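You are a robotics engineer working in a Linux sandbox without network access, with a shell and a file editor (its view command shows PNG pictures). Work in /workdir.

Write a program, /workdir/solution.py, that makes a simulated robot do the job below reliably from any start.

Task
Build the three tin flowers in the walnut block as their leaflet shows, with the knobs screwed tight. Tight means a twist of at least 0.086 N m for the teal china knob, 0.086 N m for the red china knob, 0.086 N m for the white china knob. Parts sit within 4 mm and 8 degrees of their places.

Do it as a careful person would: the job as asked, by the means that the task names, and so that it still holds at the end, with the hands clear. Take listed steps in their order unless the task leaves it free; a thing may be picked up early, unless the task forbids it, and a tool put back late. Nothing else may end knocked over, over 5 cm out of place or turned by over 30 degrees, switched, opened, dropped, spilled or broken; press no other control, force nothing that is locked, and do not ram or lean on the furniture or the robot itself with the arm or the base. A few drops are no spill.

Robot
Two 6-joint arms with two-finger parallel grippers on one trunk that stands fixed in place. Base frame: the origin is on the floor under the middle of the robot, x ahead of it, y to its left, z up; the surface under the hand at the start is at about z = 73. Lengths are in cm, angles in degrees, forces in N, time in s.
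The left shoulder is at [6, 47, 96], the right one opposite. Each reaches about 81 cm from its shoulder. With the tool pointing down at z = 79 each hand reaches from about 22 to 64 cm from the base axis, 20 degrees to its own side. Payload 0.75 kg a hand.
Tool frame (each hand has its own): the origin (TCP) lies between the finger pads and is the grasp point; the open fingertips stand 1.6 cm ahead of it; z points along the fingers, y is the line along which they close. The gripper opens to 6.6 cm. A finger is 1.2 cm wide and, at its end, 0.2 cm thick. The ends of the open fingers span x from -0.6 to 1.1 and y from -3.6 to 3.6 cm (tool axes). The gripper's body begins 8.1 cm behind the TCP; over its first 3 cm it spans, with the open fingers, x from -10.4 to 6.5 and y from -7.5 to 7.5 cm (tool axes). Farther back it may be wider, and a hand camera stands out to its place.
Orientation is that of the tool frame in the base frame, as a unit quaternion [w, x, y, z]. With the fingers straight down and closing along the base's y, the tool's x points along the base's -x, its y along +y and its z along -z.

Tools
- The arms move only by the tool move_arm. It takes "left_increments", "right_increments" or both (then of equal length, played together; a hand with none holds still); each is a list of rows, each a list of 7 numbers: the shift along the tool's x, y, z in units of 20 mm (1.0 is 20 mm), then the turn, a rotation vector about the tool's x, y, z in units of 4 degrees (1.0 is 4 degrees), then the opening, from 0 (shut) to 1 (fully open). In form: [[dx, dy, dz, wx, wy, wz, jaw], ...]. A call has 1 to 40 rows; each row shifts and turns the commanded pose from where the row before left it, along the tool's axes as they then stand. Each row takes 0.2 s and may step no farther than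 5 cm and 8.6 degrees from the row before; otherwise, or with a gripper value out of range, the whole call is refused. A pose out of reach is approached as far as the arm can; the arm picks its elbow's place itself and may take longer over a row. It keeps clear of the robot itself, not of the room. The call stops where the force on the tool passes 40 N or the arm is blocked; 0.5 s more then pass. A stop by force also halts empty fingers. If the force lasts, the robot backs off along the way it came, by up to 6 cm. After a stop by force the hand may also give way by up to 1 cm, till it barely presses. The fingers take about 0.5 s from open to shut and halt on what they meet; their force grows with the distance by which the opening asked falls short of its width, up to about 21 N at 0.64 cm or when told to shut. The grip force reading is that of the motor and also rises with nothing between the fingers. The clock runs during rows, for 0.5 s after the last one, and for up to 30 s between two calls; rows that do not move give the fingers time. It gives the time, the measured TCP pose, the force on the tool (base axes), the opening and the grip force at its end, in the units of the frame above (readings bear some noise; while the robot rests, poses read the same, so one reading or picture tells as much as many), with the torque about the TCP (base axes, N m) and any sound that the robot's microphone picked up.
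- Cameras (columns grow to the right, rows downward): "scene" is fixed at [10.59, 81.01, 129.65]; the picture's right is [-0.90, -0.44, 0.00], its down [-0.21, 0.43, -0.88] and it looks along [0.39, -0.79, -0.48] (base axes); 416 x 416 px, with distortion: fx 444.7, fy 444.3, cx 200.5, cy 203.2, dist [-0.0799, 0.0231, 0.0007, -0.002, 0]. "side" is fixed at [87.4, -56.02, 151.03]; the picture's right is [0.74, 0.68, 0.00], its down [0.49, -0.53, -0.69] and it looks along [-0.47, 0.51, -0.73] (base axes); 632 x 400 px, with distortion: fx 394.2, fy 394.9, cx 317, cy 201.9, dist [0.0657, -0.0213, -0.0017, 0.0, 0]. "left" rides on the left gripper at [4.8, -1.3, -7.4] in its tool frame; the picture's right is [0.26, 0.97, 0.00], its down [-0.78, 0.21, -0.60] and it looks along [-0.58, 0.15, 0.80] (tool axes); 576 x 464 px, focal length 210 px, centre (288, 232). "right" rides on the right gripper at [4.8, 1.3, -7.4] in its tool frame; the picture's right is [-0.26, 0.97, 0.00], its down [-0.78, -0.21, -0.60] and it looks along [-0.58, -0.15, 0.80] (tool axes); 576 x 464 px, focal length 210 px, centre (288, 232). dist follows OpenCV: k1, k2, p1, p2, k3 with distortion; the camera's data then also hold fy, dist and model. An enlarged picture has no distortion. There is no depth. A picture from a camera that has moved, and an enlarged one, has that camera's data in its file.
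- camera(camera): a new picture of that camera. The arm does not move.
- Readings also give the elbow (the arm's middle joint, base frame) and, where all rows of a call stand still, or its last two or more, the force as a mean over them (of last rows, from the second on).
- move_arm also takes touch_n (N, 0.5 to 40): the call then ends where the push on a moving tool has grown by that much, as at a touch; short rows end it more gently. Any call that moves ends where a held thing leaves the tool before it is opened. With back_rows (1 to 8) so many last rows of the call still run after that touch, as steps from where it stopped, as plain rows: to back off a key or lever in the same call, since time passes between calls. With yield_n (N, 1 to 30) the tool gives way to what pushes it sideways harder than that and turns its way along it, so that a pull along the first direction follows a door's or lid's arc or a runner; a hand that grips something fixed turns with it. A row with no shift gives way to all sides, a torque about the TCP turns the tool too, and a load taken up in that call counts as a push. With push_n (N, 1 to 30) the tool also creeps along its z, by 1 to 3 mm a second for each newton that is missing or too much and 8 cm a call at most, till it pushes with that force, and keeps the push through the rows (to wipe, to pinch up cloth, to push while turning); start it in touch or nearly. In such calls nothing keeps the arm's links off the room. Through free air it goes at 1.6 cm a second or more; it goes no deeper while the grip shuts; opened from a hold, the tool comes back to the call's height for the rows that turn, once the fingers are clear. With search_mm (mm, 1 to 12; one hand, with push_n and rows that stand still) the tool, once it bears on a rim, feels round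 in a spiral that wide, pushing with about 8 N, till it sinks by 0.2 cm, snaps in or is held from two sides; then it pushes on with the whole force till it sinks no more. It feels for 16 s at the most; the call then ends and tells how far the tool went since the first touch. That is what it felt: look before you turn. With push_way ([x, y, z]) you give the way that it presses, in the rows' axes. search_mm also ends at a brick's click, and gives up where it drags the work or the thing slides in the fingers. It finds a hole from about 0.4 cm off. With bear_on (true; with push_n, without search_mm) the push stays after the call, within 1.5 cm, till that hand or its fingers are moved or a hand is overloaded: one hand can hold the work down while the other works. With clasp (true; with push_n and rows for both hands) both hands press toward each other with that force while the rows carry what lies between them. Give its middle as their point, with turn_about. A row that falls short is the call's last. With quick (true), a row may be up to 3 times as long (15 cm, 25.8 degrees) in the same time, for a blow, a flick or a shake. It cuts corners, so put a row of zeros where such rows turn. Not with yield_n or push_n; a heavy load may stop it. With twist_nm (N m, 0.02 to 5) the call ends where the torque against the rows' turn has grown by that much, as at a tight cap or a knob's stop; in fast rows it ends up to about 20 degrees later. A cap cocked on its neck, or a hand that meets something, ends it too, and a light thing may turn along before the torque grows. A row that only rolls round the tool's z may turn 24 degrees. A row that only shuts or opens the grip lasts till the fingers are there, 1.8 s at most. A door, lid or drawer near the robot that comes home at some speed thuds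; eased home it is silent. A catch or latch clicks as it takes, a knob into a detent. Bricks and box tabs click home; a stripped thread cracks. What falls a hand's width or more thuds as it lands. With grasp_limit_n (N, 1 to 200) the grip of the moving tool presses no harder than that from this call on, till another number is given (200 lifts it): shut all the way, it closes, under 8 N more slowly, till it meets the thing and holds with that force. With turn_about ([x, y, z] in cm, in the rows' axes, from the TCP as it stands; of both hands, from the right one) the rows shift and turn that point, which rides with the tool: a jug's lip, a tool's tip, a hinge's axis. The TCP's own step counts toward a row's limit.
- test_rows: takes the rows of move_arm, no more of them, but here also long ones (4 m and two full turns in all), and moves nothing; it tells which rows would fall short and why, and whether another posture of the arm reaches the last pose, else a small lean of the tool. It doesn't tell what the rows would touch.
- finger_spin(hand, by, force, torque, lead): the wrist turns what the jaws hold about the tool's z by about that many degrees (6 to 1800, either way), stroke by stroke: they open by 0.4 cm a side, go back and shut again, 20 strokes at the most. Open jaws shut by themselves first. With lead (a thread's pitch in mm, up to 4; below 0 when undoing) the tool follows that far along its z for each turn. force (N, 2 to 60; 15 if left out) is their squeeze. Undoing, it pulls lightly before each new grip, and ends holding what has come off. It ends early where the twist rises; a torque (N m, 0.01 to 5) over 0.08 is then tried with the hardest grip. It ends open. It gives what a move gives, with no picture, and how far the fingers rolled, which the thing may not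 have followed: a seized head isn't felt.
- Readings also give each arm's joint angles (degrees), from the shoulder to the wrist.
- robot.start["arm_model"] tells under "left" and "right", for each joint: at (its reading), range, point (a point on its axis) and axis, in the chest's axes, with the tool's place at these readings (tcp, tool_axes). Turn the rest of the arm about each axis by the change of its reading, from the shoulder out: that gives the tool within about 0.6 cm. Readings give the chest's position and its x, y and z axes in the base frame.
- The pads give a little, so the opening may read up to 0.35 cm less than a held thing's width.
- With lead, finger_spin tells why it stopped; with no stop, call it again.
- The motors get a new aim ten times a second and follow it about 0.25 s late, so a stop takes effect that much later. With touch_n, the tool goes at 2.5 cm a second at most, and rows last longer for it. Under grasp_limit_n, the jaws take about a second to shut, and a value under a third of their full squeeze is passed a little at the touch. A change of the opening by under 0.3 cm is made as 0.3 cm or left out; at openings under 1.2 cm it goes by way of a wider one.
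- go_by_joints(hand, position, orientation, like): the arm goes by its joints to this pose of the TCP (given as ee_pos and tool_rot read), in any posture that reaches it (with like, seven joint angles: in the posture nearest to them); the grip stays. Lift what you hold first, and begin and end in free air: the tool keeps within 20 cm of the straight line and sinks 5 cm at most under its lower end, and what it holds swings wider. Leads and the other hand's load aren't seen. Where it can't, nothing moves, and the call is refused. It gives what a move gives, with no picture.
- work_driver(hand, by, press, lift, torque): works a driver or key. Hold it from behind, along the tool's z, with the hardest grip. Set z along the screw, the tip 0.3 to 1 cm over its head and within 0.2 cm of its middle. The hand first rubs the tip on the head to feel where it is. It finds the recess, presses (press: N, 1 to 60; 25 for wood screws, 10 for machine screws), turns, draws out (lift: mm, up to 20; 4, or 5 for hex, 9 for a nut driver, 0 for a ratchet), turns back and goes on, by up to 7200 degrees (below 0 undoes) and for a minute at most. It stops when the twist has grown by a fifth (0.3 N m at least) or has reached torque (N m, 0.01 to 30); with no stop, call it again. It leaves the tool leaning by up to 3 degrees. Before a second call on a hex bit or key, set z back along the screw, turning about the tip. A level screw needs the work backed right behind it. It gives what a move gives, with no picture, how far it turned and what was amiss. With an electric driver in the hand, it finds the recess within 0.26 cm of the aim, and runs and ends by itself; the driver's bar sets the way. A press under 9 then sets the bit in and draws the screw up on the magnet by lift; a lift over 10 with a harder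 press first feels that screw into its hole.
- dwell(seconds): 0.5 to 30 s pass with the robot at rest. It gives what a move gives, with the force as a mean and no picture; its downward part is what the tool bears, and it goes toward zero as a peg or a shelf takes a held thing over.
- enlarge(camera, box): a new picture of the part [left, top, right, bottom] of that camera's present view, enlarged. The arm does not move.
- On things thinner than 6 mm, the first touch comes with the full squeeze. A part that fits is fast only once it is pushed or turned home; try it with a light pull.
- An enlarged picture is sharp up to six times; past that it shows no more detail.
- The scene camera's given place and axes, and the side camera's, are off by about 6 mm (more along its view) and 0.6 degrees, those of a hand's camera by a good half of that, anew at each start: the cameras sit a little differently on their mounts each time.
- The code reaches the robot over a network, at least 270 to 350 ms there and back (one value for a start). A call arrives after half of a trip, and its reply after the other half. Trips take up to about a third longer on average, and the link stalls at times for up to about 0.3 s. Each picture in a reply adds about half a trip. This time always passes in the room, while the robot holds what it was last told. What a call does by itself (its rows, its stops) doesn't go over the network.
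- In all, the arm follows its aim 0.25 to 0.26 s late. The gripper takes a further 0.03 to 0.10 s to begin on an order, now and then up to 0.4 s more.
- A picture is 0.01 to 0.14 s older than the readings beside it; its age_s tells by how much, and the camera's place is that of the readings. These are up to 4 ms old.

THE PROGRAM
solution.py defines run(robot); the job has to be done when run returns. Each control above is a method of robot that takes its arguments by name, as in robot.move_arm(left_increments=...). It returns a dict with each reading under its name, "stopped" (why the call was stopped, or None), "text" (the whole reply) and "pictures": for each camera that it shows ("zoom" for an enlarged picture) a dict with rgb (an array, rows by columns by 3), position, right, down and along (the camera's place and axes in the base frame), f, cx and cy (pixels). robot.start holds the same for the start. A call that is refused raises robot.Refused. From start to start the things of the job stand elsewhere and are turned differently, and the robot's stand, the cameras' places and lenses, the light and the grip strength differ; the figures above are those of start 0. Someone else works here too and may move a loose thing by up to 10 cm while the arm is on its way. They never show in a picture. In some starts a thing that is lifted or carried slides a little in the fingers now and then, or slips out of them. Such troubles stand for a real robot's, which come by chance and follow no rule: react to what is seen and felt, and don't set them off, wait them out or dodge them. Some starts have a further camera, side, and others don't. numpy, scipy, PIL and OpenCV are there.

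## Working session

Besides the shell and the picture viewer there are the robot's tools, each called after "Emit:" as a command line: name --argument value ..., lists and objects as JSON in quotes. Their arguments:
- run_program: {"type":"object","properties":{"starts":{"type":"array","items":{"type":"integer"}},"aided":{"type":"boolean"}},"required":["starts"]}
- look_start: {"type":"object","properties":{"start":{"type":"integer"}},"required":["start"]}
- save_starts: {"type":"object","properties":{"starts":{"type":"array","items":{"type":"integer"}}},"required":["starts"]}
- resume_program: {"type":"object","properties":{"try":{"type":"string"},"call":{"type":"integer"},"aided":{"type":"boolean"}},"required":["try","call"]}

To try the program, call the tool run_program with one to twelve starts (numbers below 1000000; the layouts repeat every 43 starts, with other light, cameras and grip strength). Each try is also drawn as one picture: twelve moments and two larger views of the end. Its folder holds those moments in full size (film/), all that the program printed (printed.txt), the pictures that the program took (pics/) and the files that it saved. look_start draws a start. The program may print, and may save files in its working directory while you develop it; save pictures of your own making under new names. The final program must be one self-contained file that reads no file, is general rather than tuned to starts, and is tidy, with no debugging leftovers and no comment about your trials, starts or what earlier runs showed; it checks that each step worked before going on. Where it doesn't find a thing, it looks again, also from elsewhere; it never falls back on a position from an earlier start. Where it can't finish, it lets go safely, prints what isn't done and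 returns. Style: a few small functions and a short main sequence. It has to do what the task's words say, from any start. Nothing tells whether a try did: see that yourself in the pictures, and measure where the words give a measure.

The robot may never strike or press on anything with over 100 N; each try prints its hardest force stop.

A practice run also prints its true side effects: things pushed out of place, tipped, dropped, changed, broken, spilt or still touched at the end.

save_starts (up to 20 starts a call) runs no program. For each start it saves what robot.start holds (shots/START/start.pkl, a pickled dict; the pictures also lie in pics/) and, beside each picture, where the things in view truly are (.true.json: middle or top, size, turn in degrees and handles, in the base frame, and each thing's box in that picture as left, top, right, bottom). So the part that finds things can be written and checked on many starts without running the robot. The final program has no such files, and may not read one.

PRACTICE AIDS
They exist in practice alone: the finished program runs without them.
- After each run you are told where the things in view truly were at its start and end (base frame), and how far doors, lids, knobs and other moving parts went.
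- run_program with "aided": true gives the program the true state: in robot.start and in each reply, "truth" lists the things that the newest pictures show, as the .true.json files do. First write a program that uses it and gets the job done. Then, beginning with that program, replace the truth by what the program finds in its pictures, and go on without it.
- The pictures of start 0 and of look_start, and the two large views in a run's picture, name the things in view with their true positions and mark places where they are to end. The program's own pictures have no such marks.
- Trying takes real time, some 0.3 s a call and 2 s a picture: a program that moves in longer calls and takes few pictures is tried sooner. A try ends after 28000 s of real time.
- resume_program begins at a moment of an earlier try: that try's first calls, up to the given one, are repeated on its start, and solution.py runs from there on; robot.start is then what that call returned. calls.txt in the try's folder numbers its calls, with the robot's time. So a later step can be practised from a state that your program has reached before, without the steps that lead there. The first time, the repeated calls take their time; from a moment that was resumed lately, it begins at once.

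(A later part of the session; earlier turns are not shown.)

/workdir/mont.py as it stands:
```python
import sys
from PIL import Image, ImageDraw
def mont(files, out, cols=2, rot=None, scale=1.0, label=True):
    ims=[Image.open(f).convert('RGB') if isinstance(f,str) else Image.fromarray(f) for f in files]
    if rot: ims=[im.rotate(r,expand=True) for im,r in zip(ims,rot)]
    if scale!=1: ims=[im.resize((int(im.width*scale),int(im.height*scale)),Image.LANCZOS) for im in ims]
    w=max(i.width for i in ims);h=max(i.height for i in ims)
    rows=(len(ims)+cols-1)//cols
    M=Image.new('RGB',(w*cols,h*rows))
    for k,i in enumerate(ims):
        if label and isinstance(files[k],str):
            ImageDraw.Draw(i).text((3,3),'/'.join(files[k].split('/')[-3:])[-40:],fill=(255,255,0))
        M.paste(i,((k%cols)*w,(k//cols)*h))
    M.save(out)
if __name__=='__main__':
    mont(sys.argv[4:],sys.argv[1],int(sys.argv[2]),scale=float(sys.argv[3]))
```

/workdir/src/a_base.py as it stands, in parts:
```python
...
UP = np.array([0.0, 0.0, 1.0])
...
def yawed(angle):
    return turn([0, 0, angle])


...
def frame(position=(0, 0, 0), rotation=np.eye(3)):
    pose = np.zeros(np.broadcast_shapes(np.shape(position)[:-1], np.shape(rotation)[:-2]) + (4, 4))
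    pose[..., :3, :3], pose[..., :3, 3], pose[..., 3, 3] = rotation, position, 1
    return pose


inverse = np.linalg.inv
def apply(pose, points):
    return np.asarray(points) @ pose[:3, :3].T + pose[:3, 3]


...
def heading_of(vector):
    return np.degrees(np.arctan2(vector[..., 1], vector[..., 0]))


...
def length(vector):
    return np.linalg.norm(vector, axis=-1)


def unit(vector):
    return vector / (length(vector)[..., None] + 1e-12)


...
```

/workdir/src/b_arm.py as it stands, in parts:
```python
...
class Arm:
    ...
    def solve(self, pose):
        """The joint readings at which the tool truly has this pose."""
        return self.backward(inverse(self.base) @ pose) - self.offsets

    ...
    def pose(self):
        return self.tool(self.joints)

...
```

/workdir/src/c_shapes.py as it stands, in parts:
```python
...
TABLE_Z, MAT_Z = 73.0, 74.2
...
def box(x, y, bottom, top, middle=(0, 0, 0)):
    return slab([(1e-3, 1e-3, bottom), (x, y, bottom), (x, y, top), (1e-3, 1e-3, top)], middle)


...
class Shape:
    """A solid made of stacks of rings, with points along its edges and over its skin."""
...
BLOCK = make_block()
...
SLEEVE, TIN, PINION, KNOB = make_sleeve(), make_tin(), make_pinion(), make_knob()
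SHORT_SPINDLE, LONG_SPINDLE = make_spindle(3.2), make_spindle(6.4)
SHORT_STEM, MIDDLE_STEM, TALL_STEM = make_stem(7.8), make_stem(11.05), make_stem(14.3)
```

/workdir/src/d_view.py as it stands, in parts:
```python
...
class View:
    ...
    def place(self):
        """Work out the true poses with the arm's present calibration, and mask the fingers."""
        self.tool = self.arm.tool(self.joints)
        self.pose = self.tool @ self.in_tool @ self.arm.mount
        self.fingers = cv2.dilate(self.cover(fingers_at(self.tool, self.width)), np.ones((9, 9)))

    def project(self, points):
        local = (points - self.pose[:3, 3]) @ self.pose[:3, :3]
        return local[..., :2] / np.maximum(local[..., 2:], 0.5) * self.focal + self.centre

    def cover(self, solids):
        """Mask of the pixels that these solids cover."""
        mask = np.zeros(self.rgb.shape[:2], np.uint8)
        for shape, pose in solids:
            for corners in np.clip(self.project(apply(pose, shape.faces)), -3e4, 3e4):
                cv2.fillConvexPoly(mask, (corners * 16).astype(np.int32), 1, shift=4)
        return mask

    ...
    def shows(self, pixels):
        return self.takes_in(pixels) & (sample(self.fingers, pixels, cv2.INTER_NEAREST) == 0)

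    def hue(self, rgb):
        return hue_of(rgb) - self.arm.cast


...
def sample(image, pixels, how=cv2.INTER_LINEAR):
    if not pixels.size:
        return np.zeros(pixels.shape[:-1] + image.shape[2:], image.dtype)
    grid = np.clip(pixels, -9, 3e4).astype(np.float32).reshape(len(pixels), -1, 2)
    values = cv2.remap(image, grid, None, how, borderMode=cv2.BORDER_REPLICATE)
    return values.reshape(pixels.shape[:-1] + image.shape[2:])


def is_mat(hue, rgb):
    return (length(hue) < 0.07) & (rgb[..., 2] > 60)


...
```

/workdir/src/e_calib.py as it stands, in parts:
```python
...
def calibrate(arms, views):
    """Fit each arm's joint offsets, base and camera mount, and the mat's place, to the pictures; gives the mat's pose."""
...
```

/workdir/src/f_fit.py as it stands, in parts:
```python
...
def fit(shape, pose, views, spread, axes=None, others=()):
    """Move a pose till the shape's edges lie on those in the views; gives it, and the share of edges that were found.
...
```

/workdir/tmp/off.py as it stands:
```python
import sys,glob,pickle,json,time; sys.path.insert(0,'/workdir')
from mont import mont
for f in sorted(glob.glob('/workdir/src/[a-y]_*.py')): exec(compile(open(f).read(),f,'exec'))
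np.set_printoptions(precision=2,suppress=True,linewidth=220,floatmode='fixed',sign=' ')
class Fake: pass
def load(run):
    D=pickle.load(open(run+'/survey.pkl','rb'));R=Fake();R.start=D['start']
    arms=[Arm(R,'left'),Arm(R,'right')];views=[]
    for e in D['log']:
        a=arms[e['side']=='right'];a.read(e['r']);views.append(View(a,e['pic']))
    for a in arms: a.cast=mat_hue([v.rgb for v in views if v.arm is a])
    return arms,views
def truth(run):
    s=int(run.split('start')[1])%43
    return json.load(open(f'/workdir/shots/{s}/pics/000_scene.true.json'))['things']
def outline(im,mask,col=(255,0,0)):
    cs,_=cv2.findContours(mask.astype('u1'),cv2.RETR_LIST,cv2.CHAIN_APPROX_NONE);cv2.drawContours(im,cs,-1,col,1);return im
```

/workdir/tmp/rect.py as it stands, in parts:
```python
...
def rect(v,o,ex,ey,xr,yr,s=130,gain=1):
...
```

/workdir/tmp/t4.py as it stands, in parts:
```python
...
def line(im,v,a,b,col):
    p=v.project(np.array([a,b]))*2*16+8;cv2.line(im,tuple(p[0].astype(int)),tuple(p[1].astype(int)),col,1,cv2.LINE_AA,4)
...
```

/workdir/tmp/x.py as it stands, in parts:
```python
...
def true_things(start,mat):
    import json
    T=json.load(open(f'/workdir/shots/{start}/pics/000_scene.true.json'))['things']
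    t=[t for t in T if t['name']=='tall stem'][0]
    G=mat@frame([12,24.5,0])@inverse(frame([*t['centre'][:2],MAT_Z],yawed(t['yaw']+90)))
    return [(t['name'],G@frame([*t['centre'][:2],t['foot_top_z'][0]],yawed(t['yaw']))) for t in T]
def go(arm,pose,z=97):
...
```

View /workdir/tmp/a.png

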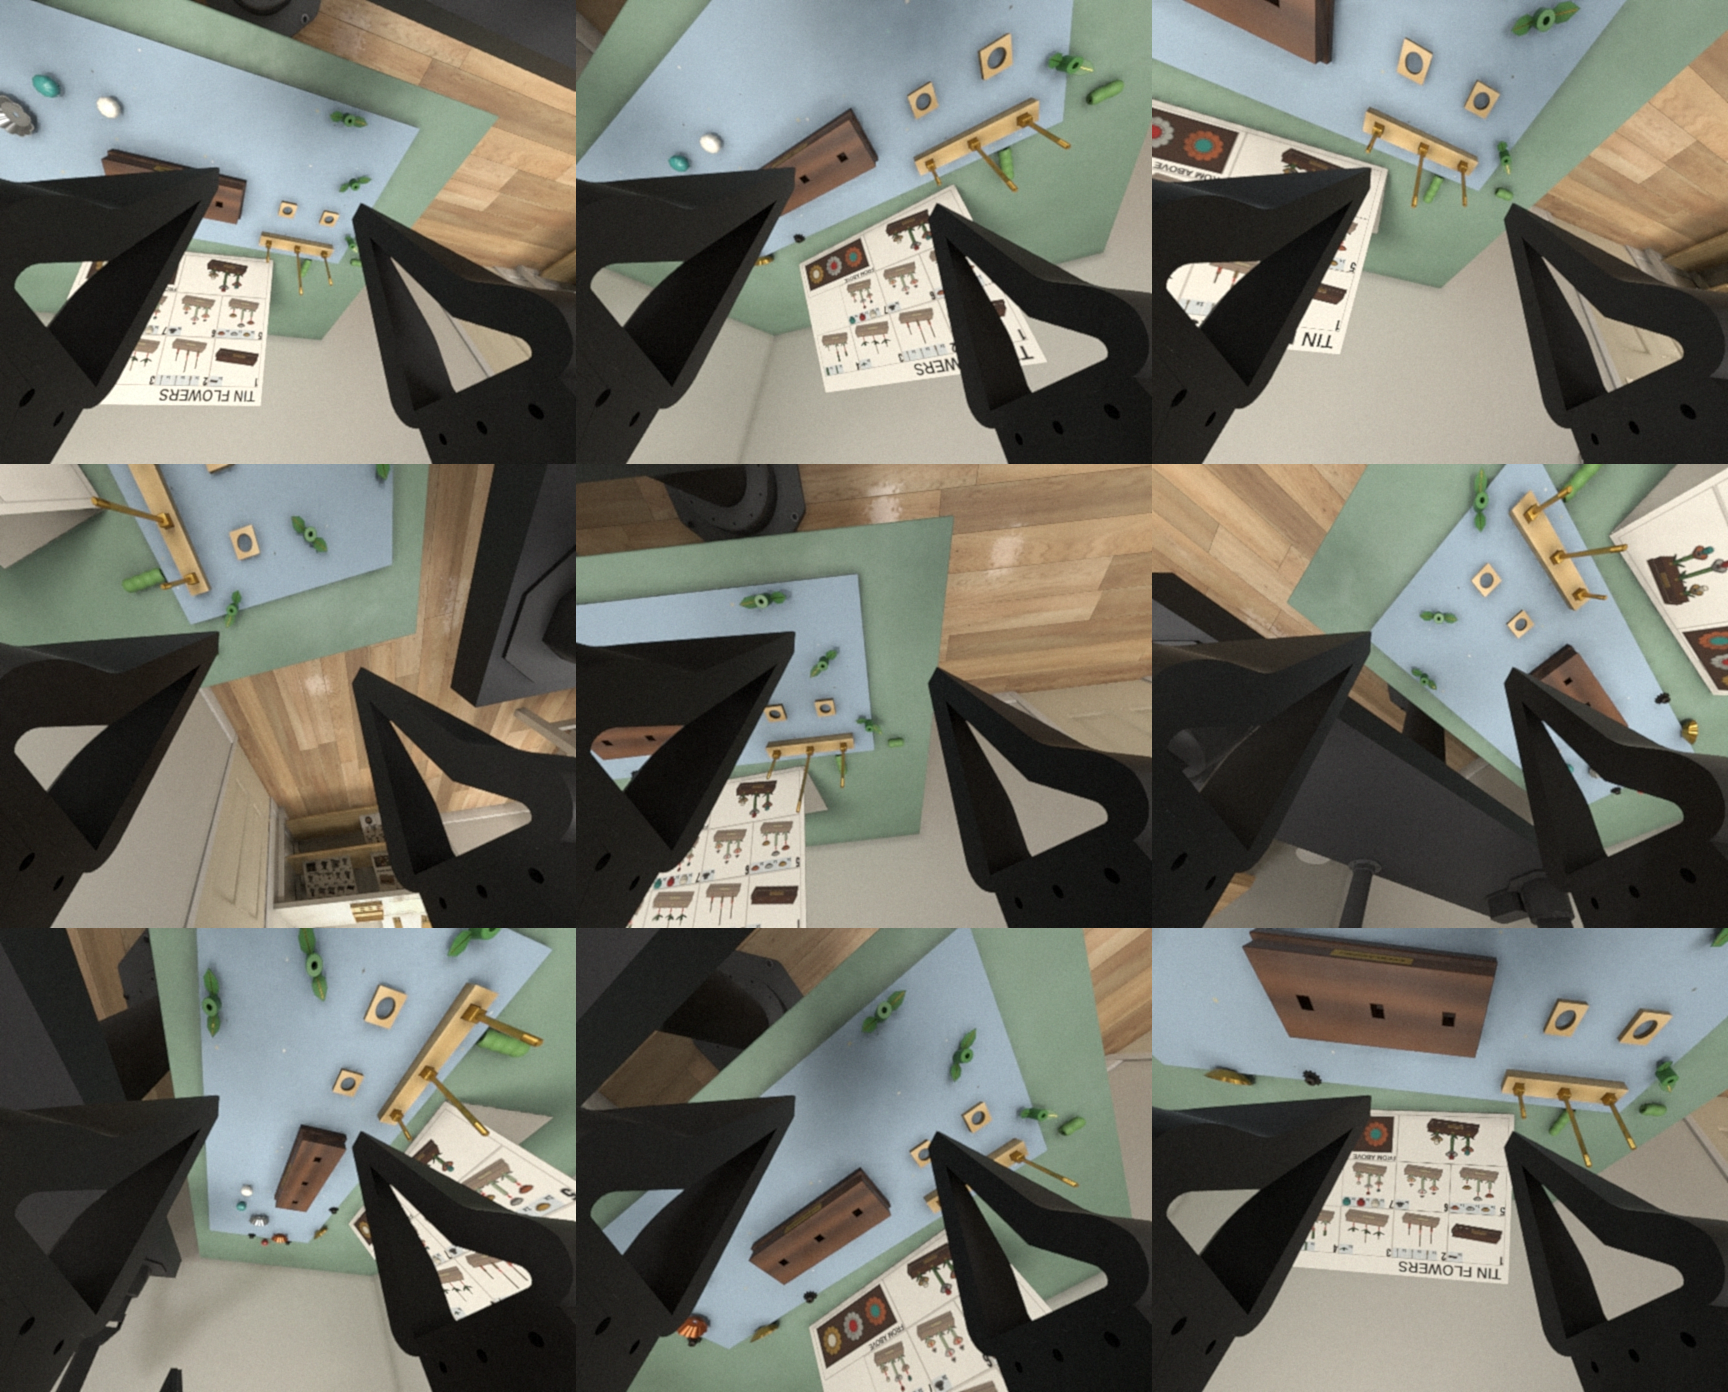

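View /workdir/tmp/b.png

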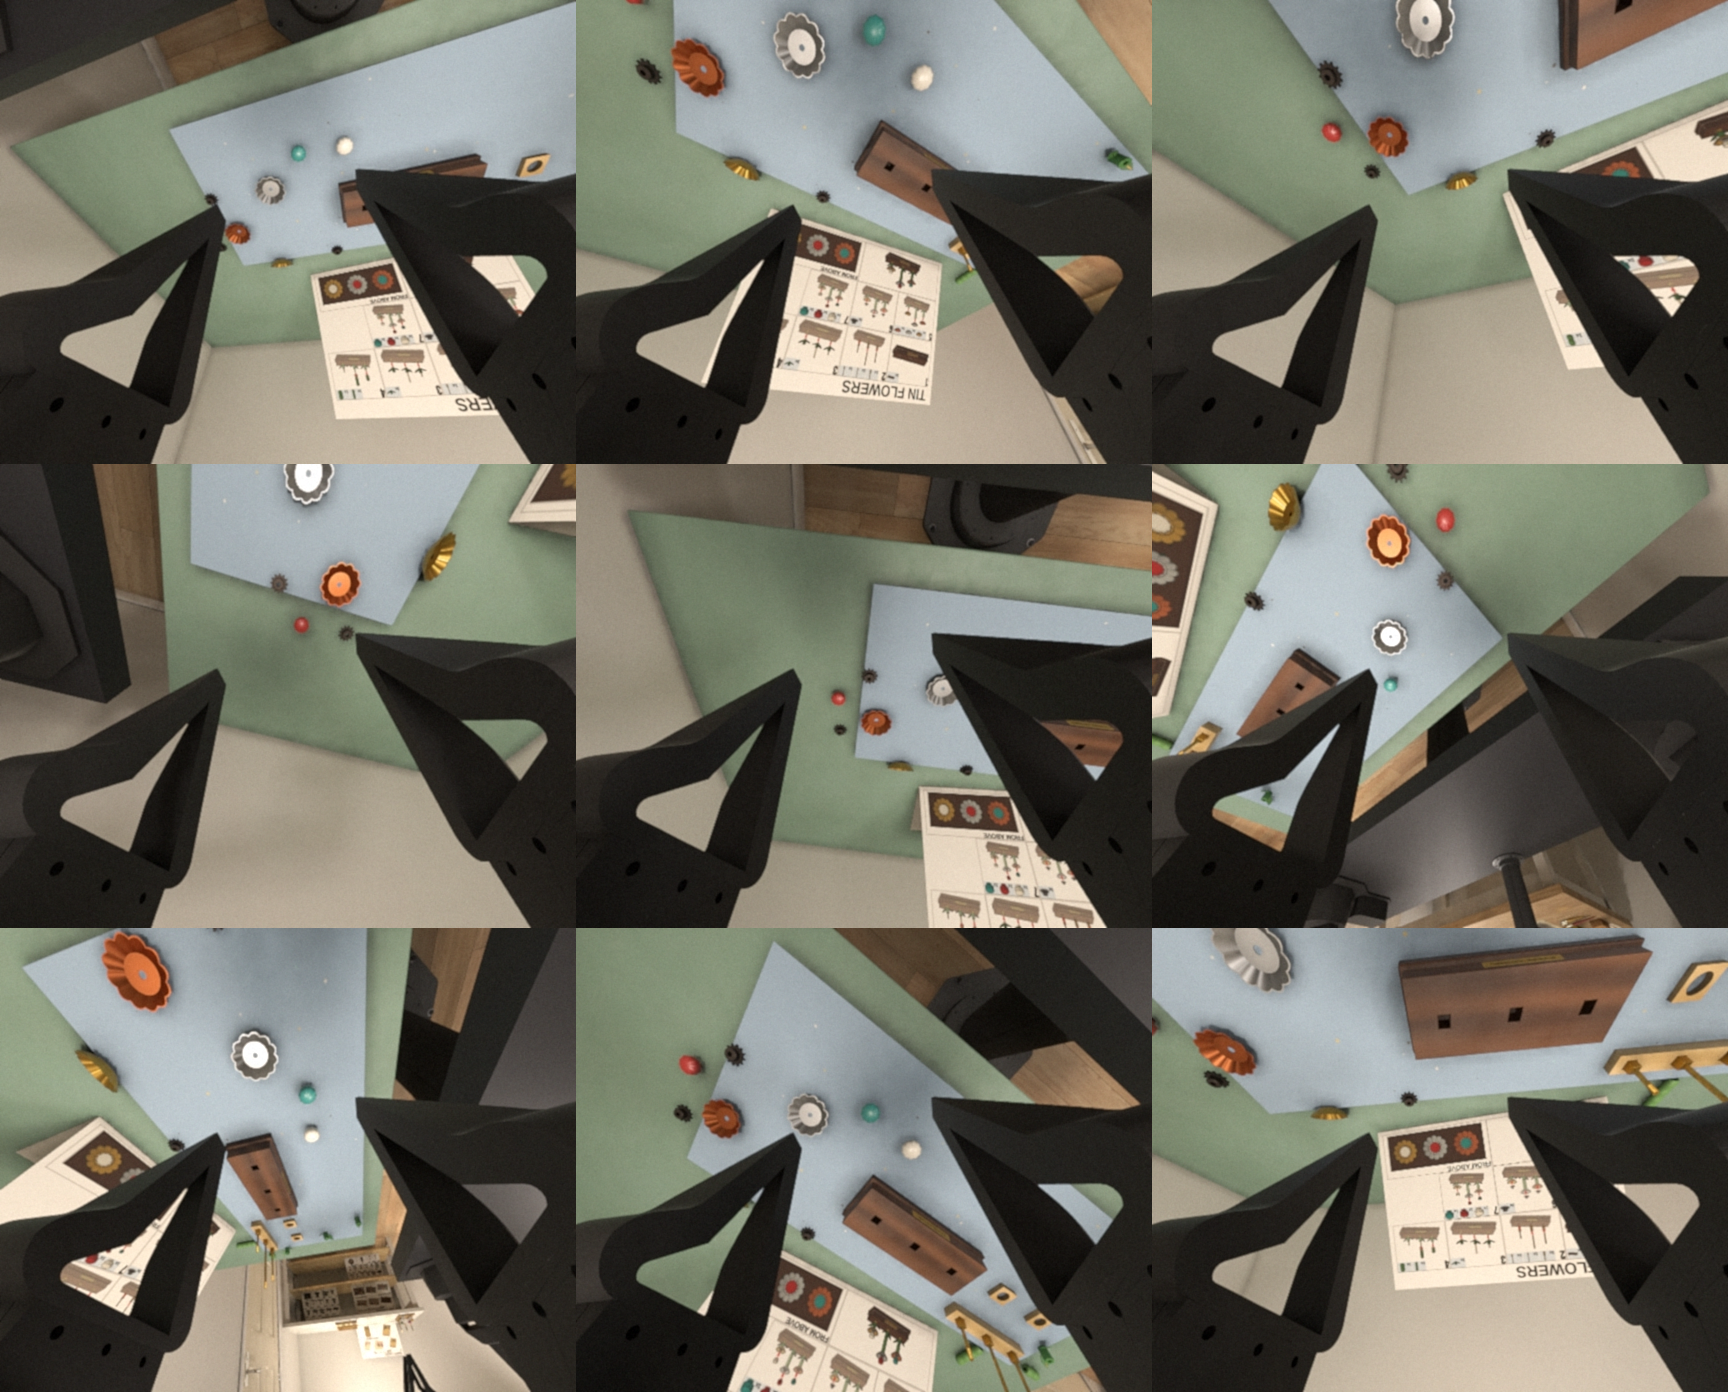

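```bash
cd /workdir
mkdir -p tmp/cache && cat > tmp/cal_cache.py <<'E'
from off import *
import os
def cached(run):
    f='/workdir/tmp/cache/'+os.path.basename(run)+'.pkl'
    arms,views=load(run)
    if os.path.exists(f):
        mat,C=pickle.load(open(f,'rb'))
        for a,c in zip(arms,C): a.offsets,a.base,a.mount=c
        for v in views: v.place()
    else:
        mat=calibrate(arms,views);pickle.dump((mat,[(a.offsets,a.base,a.mount) for a in arms]),open(f,'wb'))
    T=truth(run);t=[t for t in T if t['name']=='tall stem'][0]
    G=mat@frame([12,24.5,0])@inverse(frame([*t['centre'][:2],MAT_Z],yawed(t['yaw']+90)))
    for t in T: t['c']=apply(G,t['centre']);t['y']=t['yaw']+heading_of(G[:3,0])
    return arms,views,mat,T
SH={'walnut block':BLOCK,'middle stem':MIDDLE_STEM,'tall stem':TALL_STEM,'short stem':SHORT_STEM,'leaf sleeve':SLEEVE,'short green spindle':SHORT_SPINDLE,'long green spindle':LONG_SPINDLE,'copper tart tin':TIN,'silver tart tin':TIN,'brass tart tin':TIN,'dark pinion':PINION,'teal china knob':KNOB}
E
cat > tmp/col.py <<'E'
from cal_cache import *
out={}
rows=[]
for run in sorted(glob.glob('/workdir/runs/010_start*')):
    arms,views,mat,T=cached(run)
    for v in views:
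        v.sm=cv2.GaussianBlur(v.rgb.astype('f4'),(0,0),.7)
    lev={}
    for a in arms:
        lev[a]=np.median(np.concatenate([v.sm[is_mat(v.hue(v.sm),v.sm)][:,1] for v in views if v.arm is a]))
    print(run,[ (a.cast.round(2),lev[a]) for a in arms],[int(np.median(v.sm[is_mat(v.hue(v.sm),v.sm)][:,1])) for v in views])
    for t in T:
        if t['tilt']>3: continue
        sh=SH[t['name']];P=frame([*t['c'][:2],t['foot_top_z'][0]],yawed(t['y']))
        vs=sorted([v for v in views if v.shows(v.project(apply(P,sh.skin))).mean()>.9],key=lambda v:length(v.pose[:3,3]-P[:3,3]))[:5]
        if not vs: continue
        P,q=fit(sh,P,vs,[.2,.2,.01,.1,.1,4])
        for v in vs:
            m=cv2.erode(v.cover([(sh,P)]),np.ones((3,3)))>0;m&=v.fingers==0
            c=v.sm[m];out.setdefault(t['name'],[]).append(np.c_[v.hue(c),np.log((c[:,1]+4)/lev[v.arm])])
    for v in views:
        for name,g in(('mat',apply(mat,np.c_[np.random.uniform(-16,16,300),np.random.uniform(-36,36,300),np.zeros(300)])),('table',apply(mat,np.c_[np.random.uniform(-20,18,300),np.random.uniform(38,48,300)*np.random.choice([-1.2,1],300),np.zeros(300)-1.2]))):
            p=v.project(g);p=p[v.shows(p)];c=sample(v.sm,p);out.setdefault(name,[]).append(np.c_[v.hue(c),np.log((c[:,1]+4)/lev[v.arm])])
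out={k:np.concatenate(x) for k,x in out.items()};pickle.dump(out,open('cache/col.pk','wb'))
ims=[]
for k,x in out.items():
    print(k,len(x),*[np.percentile(x[:,i],[5,25,50,75,95]) for i in range(3)])
    im=np.zeros((300,600,3),'u1')
    for j,(a,b,r) in enumerate(((0,1,[[-1.8,.6],[-1.2,1.2]]),(0,2,[[-1.8,.6],[-2.8,.8]]))):
        H=np.histogram2d(x[:,a],x[:,b],bins=100,range=r)[0].T[::-1];H=(np.log1p(H)/np.log1p(H.max())*255).astype('u1');im[:,j*300:j*300+300]=cv2.resize(H,(300,300),interpolation=0)[...,None]
    cv2.line(im,(225,0),(225,300),(255,0,0));cv2.line(im,(525,0),(525,300),(255,0,0));cv2.line(im,(0,150),(300,150),(255,0,0));cv2.line(im,(300,67),(600,67),(255,0,0));cv2.putText(im,k,(5,20),0,.7,(255,255,0),2);ims.append(im)
mont(ims,'a.png',3,scale=.85)
E
cd tmp && rm -f a.png && time python3 col.py
```

```text
/workdir/runs/010_start0 [(array([ 0.05, -0.10]), np.float32(173.01978)), (array([ 0.02, -0.05]), np.float32(178.1327))] [189, 173, 179, 163, 167, 183, 176, 161, 168, 181, 177, 170, 179, 173, 194, 181, 168, 180]
/workdir/runs/010_start1 [(array([ 0.05, -0.12]), np.float32(153.9941)), (array([ 0.04, -0.11]), np.float32(167.91983))] [152, 153, 165, 162, 145, 156, 161, 153, 148, 177, 150, 169, 179, 171, 173, 178, 150, 175]
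/workdir/runs/010_start12 [(array([ 0.08, -0.16]), np.float32(163.41278)), (array([ 0.11, -0.16]), np.float32(188.27539))] [156, 159, 174, 166, 179, 163, 167, 149, 170, 194, 206, 164, 200, 205, 186, 196, 178, 179]
/workdir/runs/010_start2 [(array([ 0.06, -0.09]), np.float32(149.24318)), (array([ 0.06, -0.09]), np.float32(153.13861))] [167, 153, 142, 135, 153, 154, 148, 136, 147, 160, 152, 138, 170, 150, 151, 147, 149, 162]
/workdir/runs/010_start20 [(array([ 0.10, -0.13]), np.float32(180.6236)), (array([ 0.07, -0.11]), np.float32(182.73181))] [181, 176, 177, 174, 163, 185, 182, 181, 194, 169, 187, 176, 204, 192, 176, 198, 188, 181]
/workdir/runs/010_start22 [(array([ 0.13, -0.17]), np.float32(148.93997)), (array([ 0.09, -0.15]), np.float32(158.4682))] [160, 151, 138, 133, 145, 155, 150, 154, 148, 137, 161, 169, 164, 162, 152, 166, 153, 163]
/workdir/runs/010_start3 [(array([ 0.08, -0.16]), np.float32(193.06177)), (array([ 0.06, -0.14]), np.float32(206.77504))] [194, 201, 191, 178, 181, 216, 211, 185, 184, 200, 198, 200, 207, 213, 222, 204, 204, 213]
/workdir/runs/010_start4 [(array([ 0.02, -0.06]), np.float32(138.50282)), (array([ 0.02, -0.06]), np.float32(151.02383))] [137, 131, 154, 137, 144, 142, 141, 127, 133, 147, 152, 155, 166, 158, 152, 145, 148, 151]
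/workdir/runs/010_start5 [(array([ 0.10, -0.11]), np.float32(171.0758)), (array([ 0.08, -0.12]), np.float32(179.984))] [167, 149, 192, 171, 187, 194, 167, 162, 179, 174, 183, 154, 182, 185, 177, 180, 171, 193]
/workdir/runs/010_start7 [(array([ 0.07, -0.12]), np.float32(146.2912)), (array([ 0.10, -0.17]), np.float32(173.38693))] [147, 151, 147, 145, 137, 132, 153, 144, 141, 181, 189, 185, 164, 167, 171, 170, 165, 171]
/workdir/runs/010_start8 [(array([ 0.07, -0.11]), np.float32(163.27301)), (array([ 0.06, -0.11]), np.float32(152.81439))] [170, 162, 169, 146, 162, 159, 163, 165, 158, 171, 149, 141, 156, 168, 161, 157, 149, 152]
/workdir/runs/010_start9 [(array([ 0.09, -0.13]), np.float32(165.29672)), (array([ 0.06, -0.09]), np.float32(181.3278))] [174, 180, 151, 151, 168, 155, 169, 161, 176, 201, 196, 160, 191, 183, 179, 176, 174, 182]
walnut block 494671 [-0.33 -0.28 -0.24 -0.20 -0.11] [ 0.21  0.30  0.35  0.38  0.42] [-1.35 -0.85 -0.71 -0.61 -0.50]
middle stem 24494 [-1.03 -0.79 -0.67 -0.50 -0.35] [ 0.17  0.25  0.29  0.36  0.45] [-0.78 -0.59 -0.49 -0.28  0.04]
leaf sleeve 67681 [-0.70 -0.61 -0.52 -0.41 -0.26] [-0.39 -0.31 -0.25 -0.19 -0.06] [-0.94 -0.59 -0.40 -0.26 -0.06]
copper tart tin 73390 [-0.98 -0.74 -0.61 -0.55 -0.34] [ 0.48  0.65  0.72  0.83  1.01] [-1.55 -1.23 -0.91 -0.55 -0.09]
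dark pinion 39862 [-0.22 -0.16 -0.13 -0.10 -0.03] [ 0.04  0.13  0.18  0.20  0.23] [-1.85 -1.27 -1.01 -0.81 -0.55]
tall stem 26880 [-1.02 -0.77 -0.65 -0.50 -0.36] [ 0.17  0.24  0.28  0.35  0.45] [-0.82 -0.62 -0.52 -0.35 -0.01]
silver tart tin 68530 [-0.13 -0.11 -0.10 -0.09 -0.06] [ 0.08  0.10  0.11  0.11  0.13] [-0.79 -0.57 -0.36 -0.06  0.32]
short stem 16571 [-1.08 -0.83 -0.66 -0.43 -0.36] [ 0.22  0.27  0.32  0.39  0.47] [-0.83 -0.65 -0.49 -0.24 -0.01]
teal china knob 18360 [-0.13 -0.12 -0.11 -0.09 -0.05] [-0.59 -0.54 -0.48 -0.37 -0.22] [-0.63 -0.33 -0.16 -0.04  0.11]
mat 33732 [-0.36 -0.02 -0.00  0.00  0.01] [-0.01 -0.00  0.00  0.01  0.38] [-0.82 -0.17  0.00  0.08  0.15]
table 21561 [-0.23 -0.22 -0.20 -0.19 -0.17] [-0.06 -0.05 -0.04 -0.03 -0.02] [-0.38 -0.20 -0.13 -0.07  0.01]
short green spindle 12925 [-0.64 -0.54 -0.49 -0.43 -0.30] [-0.25 -0.21 -0.19 -0.14 -0.10] [-1.02 -0.71 -0.46 -0.17  0.03]
long green spindle 27315 [-0.61 -0.56 -0.51 -0.46 -0.31] [-0.25 -0.21 -0.19 -0.16 -0.11] [-0.96 -0.75 -0.60 -0.38 -0.02]
brass tart tin 46967 [-1.42 -1.06 -0.87 -0.77 -0.53] [ 0.21  0.33  0.37  0.43  0.51] [-1.07 -0.83 -0.60 -0.26  0.20]
real	0m31.208s
user	0m58.385s
sys	0m0.555s
```

```bash
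cd /workdir && ls -la tmp/a.png tmp/cache | head -20
```

```text
-rw-r--r-- 1 agent agent 335929 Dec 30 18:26 tmp/a.png

tmp/cache:
total 22864
drwxr-xr-x 2 agent agent     4096 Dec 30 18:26 .
drwxr-xr-x 3 agent agent     4096 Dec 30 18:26 ..
-rw-r--r-- 1 agent agent     1084 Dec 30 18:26 010_start0.pkl
-rw-r--r-- 1 agent agent     1084 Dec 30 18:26 010_start1.pkl
-rw-r--r-- 1 agent agent     1084 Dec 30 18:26 010_start12.pkl
-rw-r--r-- 1 agent agent     1084 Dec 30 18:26 010_start2.pkl
-rw-r--r-- 1 agent agent     1084 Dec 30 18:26 010_start20.pkl
-rw-r--r-- 1 agent agent     1084 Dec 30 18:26 010_start22.pkl
-rw-r--r-- 1 agent agent     1084 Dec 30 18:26 010_start3.pkl
-rw-r--r-- 1 agent agent     1084 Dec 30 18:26 010_start4.pkl
-rw-r--r-- 1 agent agent     1084 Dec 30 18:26 010_start5.pkl
-rw-r--r-- 1 agent agent     1084 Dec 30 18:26 010_start7.pkl
-rw-r--r-- 1 agent agent     1084 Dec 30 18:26 010_start8.pkl
-rw-r--r-- 1 agent agent     1084 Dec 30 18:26 010_start9.pkl
-rw-r--r-- 1 agent agent 23351506 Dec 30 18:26 col.pk
```

View /workdir/tmp/a.png

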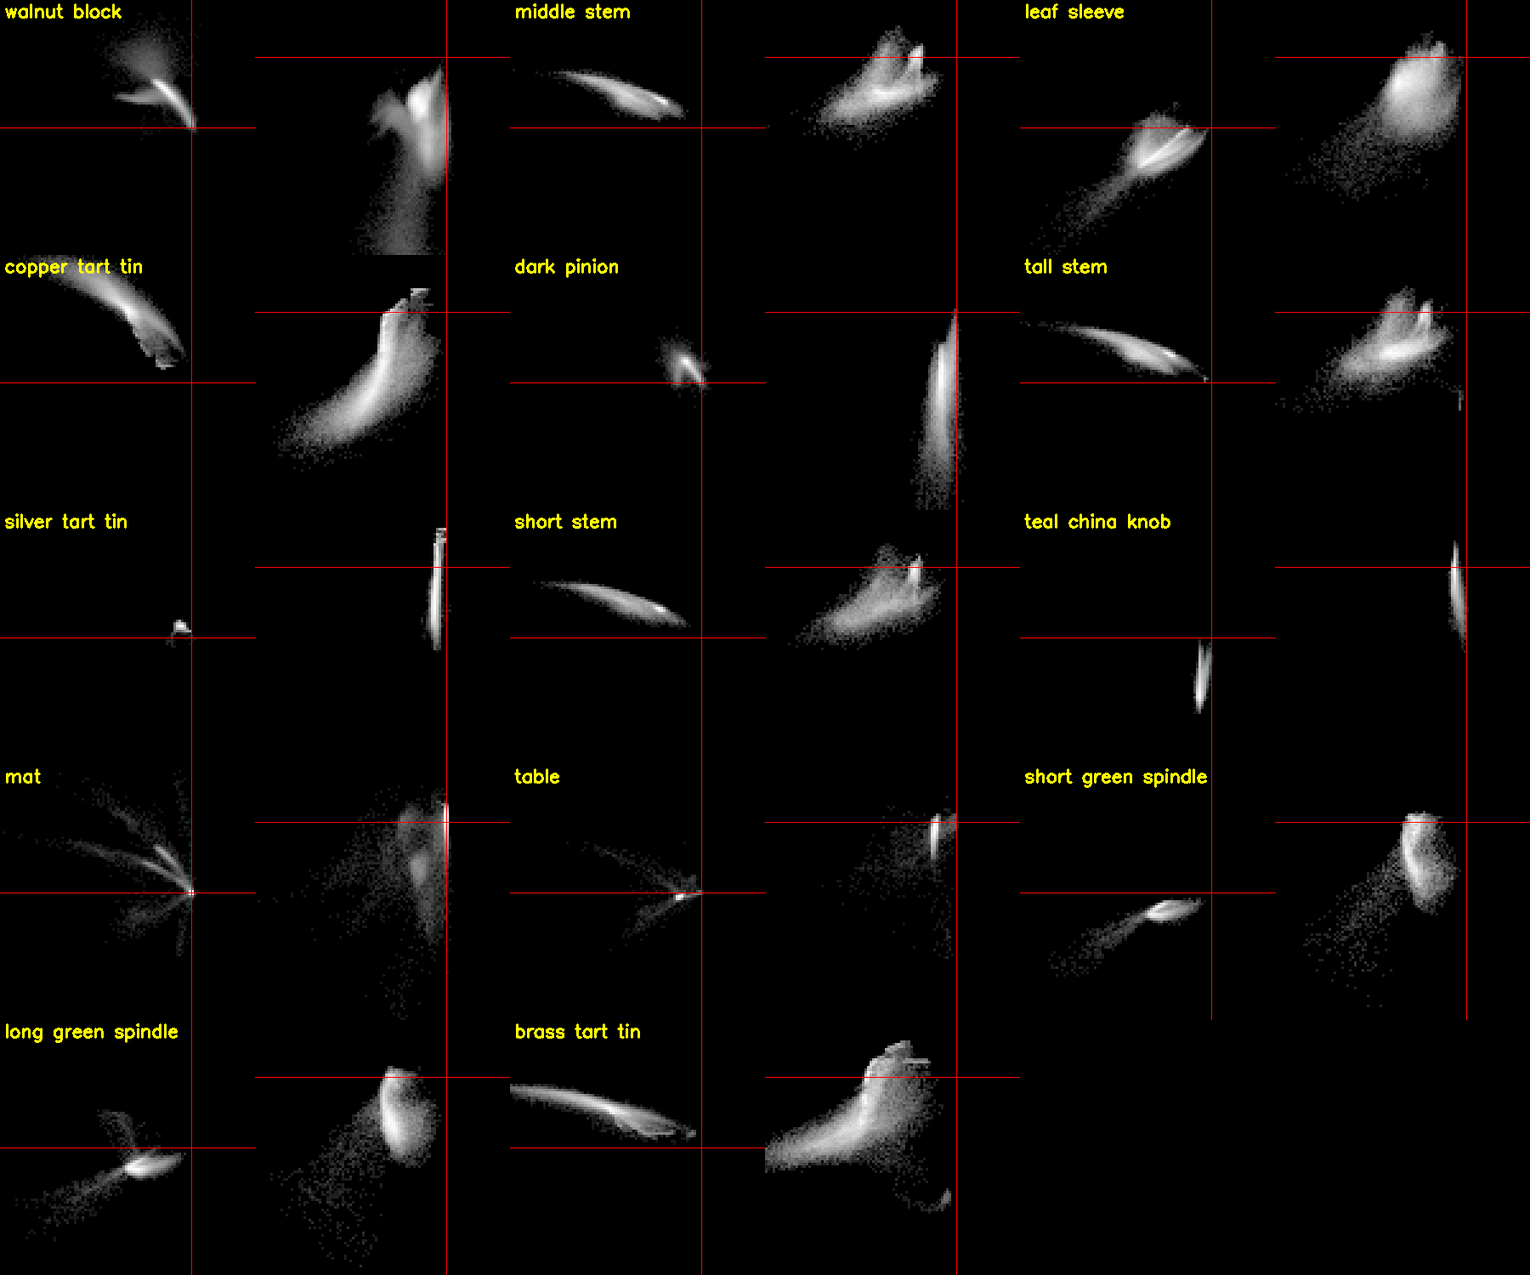

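```bash
cd /workdir/tmp && cat > s2.py <<'E'
from cal_cache import *
from rect import rect
arms,views,mat,T=cached('/workdir/runs/010_start0')
ex,ey=mat[:3,0],mat[:3,1];o=mat[:3,3]
ims=[rect(views[2],o+UP*z,ex,ey,(-1,16),(13,36),30) for z in (1.0,2.4)]+[rect(views[6],o+UP*z,ex,ey,(-1,16),(13,36),30) for z in (1.0,2.4)]
mont(ims,'a.png',4,scale=.9)
E
rm -f a.png; python3 s2.py; cat > s3.py <<'E'
from cal_cache import *
arms,views,mat,T=cached('/workdir/runs/010_start0')
def tri(obs):
    A=np.zeros((3,3));b=np.zeros(3)
    for k,p in obs:
        v=views[k];d=unit(v.pose[:3,:3]@np.r_[(np.array(p)-v.centre)/v.focal,1]);M=np.eye(3)-np.outer(d,d);A+=M;b+=M@v.pose[:3,3]
    x=np.linalg.solve(A,b);print(x,[ (views[k].project(x)-p).round(1) for k,p in obs]);return x
a=tri([(0,(272,259)),(1,(953-576,186)),(2,(1387-1152,168)),(4,(805-576,768-464)),(8,(1513-1152,1115-928)),(5,(1612-1152,539-464))])
b=tri([(1,(800-576,262)),(9,(311,275)),(11,(1504-1152,194)),(12,(510,521-464)),(13,(921-576,786-464)),(17,(1378-1152,1133-928))])
c=tri([(0,(261,405)),(2,(1340-1152,354)),(8,(1508-1152,1283-928)),(10,(929-576,404))])
d=tri([(1,(826-576,391)),(9,(336,419)),(11,(1568-1152,369)),(17,(1396-1152,1289-928))])
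print(length(a-b),length(c-d),length(a-c),length(b-d),c-a,d-b,heading_of(a-b),mat[:3,3])
E
python3 s3.py
```

```text
[ 63.60  20.02  73.80] [array([ 0.00,  1.30]), array([-0.10, -1.20]), array([-0.50,  1.60]), array([-3.10, -1.40]), array([ 0.30, -0.10]), array([-1.10, -3.40])]
[ 67.70 -21.50  73.37] [array([-0.20,  1.40]), array([ 0.10, -0.50]), array([-0.20, -0.50]), array([-0.20, -1.40]), array([-1.20,  0.10]), array([ 1.30, -0.50])]
[ 78.85  21.69  99.46] [array([-0.50,  0.30]), array([ 0.80, -0.40]), array([-0.20, -0.00]), array([ 0.20,  0.10])]
[ 82.76 -20.34  99.44] [array([ 0.10,  0.80]), array([ 0.10, -0.60]), array([-0.00, -0.30]), array([-0.30, -0.10])]
41.72720392097436 42.21117216130324 29.900652744826793 30.128524389900686 [ 15.26   1.67  25.66] [ 15.06   1.17  26.07] 95.65235809404567 [43.61 -0.34 74.20]
```

View /workdir/tmp/a.png

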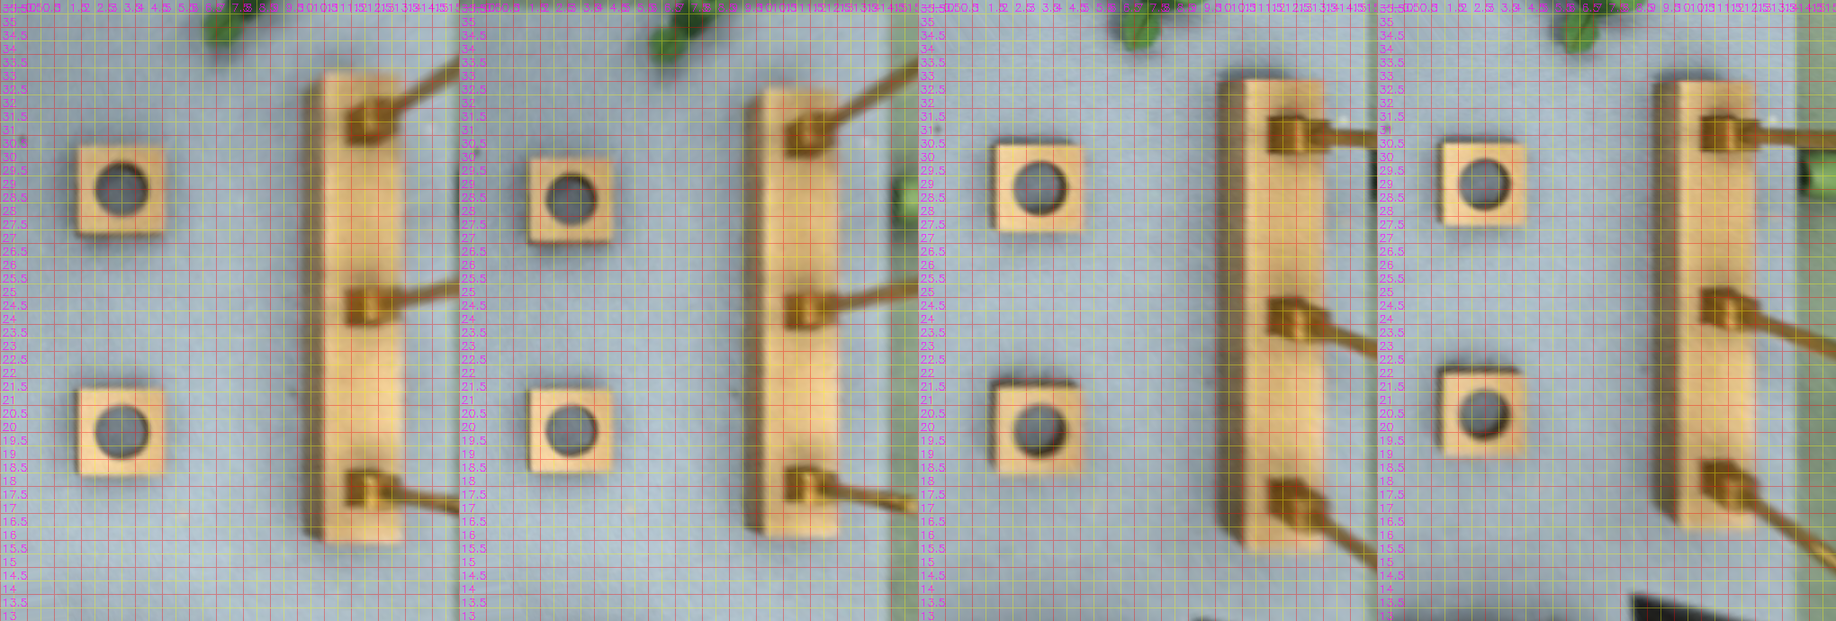

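```bash
cd /workdir/tmp && cat > s4.py <<'E'
from cal_cache import *
for s in range(28):
    T=json.load(open(f'/workdir/shots/{s}/pics/000_scene.true.json'))['things']
    ts=[t for t in T if t['name']=='tall stem'][0];b=T[0]
    print(s,'mat',(np.array(ts['centre'][:2])-[11.5,24.5]).round(1),ts['yaw'],'block',b['centre'][:2],b['yaw'],[(t['name'].split()[0]+' '+t['name'].split()[-1],t['tilt'],t['centre']) for t in T if t['tilt']>2],len(T))
for run in sorted(glob.glob('/workdir/runs/010_start*'))[:6]:
    arms,views,mat,T=cached(run);o=[]
    for sh,y in((SHORT_STEM,18),(TALL_STEM,24.5),(MIDDLE_STEM,31)):
        P,q=fit(sh,mat@frame([11.6,y,0]),views[:9],[.2,.2,.1,.3,.3,1]);o+=[apply(inverse(mat),P[:3,3]),round(q,2)]
    for z in(1.2,1.6,2.0):
        P,q=fit(Shape(box(1.4,8.5,0,z)),mat@frame([11.5,24.5,0]),views[:9],[.2,.2,.01,.01,.01,.3]);o+=[apply(inverse(mat),P[:3,3])[:2],round(q,2)]
    print(*o)
E
python3 s4.py
```

```text
0 mat [ 44.50   0.00] -90.0 block [47.5, 0.0] -90.0 [('short spindle', 90, [59.1, 41.7, 73.9]), ('long spindle', 90, [64.0, 29.3, 73.9]), ('brass tin', 37, [61.2, -27.0, 74.5])] 16
1 mat [ 44.50   0.00] -90.0 block [42.9, -1.1] 129.0 [('brass tin', 37, [61.0, -37.0, 74.5])] 16
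2 mat [39.20 -4.80] -89.0 block [42.4, -4.9] -89.0 [] 16
3 mat [ 44.50   0.00] -90.0 block [47.5, 0.0] -90.0 [] 16
4 mat [ 39.50   0.00] -90.0 block [42.5, 0.0] -90.0 [('dark pinion', 40, [56.3, -29.9, 74.3])] 16
5 mat [ 39.50   0.00] -90.0 block [42.5, 0.0] -90.0 [('short spindle', 90, [59.2, 27.4, 73.9])] 16
6 mat [ 39.50   0.00] -90.0 block [42.5, 0.0] -90.0 [('dark pinion', 31, [56.7, -24.4, 74.2]), ('silver tin', 29, [37.6, -38.0, 74.4])] 16
7 mat [ 44.50 -10.00] -90.0 block [46.4, -16.4] 7.0 [('leaf sleeve', 90, [47.7, 28.9, 73.8])] 16
8 mat [ 49.00 -10.40] -91.0 block [51.7, -10.3] -91.0 [('dark pinion', 44, [58.6, -48.1, 74.3]), ('teal knob', 90, [45.9, -48.7, 74.3])] 16
9 mat [ 44.50   0.00] -90.0 block [47.5, 0.0] -90.0 [('short spindle', 90, [67.7, 28.9, 73.9])] 16
10 mat [ 49.50   0.00] -90.0 block [53.5, -7.6] -178.0 [] 16
11 mat [ 44.50 -10.00] -90.0 block [47.5, -10.0] -90.0 [] 16
12 mat [39.50 -5.00] -90.0 block [42.5, -5.0] -90.0 [('leaf sleeve', 90, [36.1, 34.7, 73.8])] 16
13 mat [ 44.50   0.00] -90.0 block [47.5, 0.0] -90.0 [] 16
14 mat [ 44.50   0.00] -90.0 block [47.5, 0.0] -90.0 [('dark pinion', 33, [34.3, -38.0, 74.2]), ('silver tin', 33, [46.5, -37.8, 74.5])] 16
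15 mat [49.50 -5.00] -90.0 block [52.5, -5.0] -90.0 [('leaf sleeve', 4, [67.6, 18.7, 74.1]), ('leaf sleeve', 4, [55.7, 34.1, 74.1])] 16
16 mat [ 44.50   0.00] -90.0 block [47.5, 0.0] -90.0 [] 16
17 mat [ 44.50   0.00] -90.0 block [47.5, 0.0] -90.0 [('silver tin', 31, [45.2, -37.9, 74.4])] 16
18 mat [ 44.50   5.00] -90.0 block [47.5, 5.0] -90.0 [('copper tin', 24, [61.9, -26.6, 74.3])] 16
19 mat [ 44.50   0.00] -90.0 block [53.8, -3.0] -106.0 [] 16
20 mat [44.50 -5.00] -90.0 block [48.9, -9.4] 159.0 [('leaf sleeve', 15, [37.9, 33.6, 74.2]), ('dark pinion', 46, [41.5, -42.6, 74.4])] 16
21 mat [ 44.50   0.00] -90.0 block [47.5, 0.0] -90.0 [('copper tin', 34, [45.5, -37.7, 74.5])] 16
22 mat [ 49.50   5.00] -90.0 block [52.5, 5.0] -90.0 [('leaf sleeve', 90, [49.6, 44.7, 73.8])] 16
23 mat [ 44.50   5.00] -90.0 block [43.3, -1.1] -180.0 [('brass tin', 35, [41.4, -32.7, 74.5])] 16
24 mat [43.20 -0.50] -89.0 block [46.6, -0.7] -89.0 [('copper tin', 38, [31.5, -38.6, 74.5])] 16
25 mat [ 44.50   0.00] -90.0 block [47.5, 0.0] -90.0 [] 16
26 mat [ 44.50 -10.00] -90.0 block [41.9, -10.2] -26.0 [] 16
27 mat [49.50 -5.00] -90.0 block [52.5, -5.0] -90.0 [] 16
[11.94 18.03 -0.04] 0.44 [11.96 24.52 -0.07] 0.55 [11.95 31.00 -0.04] 0.48 [ 12.17  24.53] 0.55 [ 12.06  24.53] 0.77 [ 11.91  24.51] 0.63
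[11.97 18.02 -0.03] 0.44 [11.99 24.52 -0.06] 0.58 [11.99 31.02 -0.06] 0.52 [ 12.16  24.54] 0.52 [ 12.07  24.53] 0.77 [ 11.93  24.51] 0.66
[11.94 18.04 -0.02] 0.47 [11.99 24.53 -0.05] 0.6 [11.99 31.02 -0.03] 0.56 [ 12.17  24.46] 0.59 [ 12.05  24.51] 0.77 [ 11.94  24.52] 0.69
[11.94 18.05 -0.03] 0.45 [11.98 24.53 -0.05] 0.56 [11.97 31.03 -0.04] 0.56 [ 12.15  24.48] 0.6 [ 12.04  24.53] 0.77 [ 11.94  24.55] 0.67
[11.96 18.03 -0.01] 0.47 [12.00 24.51 -0.04] 0.55 [11.98 31.00 -0.03] 0.54 [ 12.22  24.47] 0.52 [ 12.08  24.51] 0.76 [ 11.94  24.52] 0.7
[11.95 18.00 -0.02] 0.44 [11.96 24.50 -0.04] 0.54 [11.94 30.95 -0.01] 0.47 [ 12.31  24.53] 0.48 [ 12.10  24.51] 0.74 [ 11.93  24.54] 0.61
```

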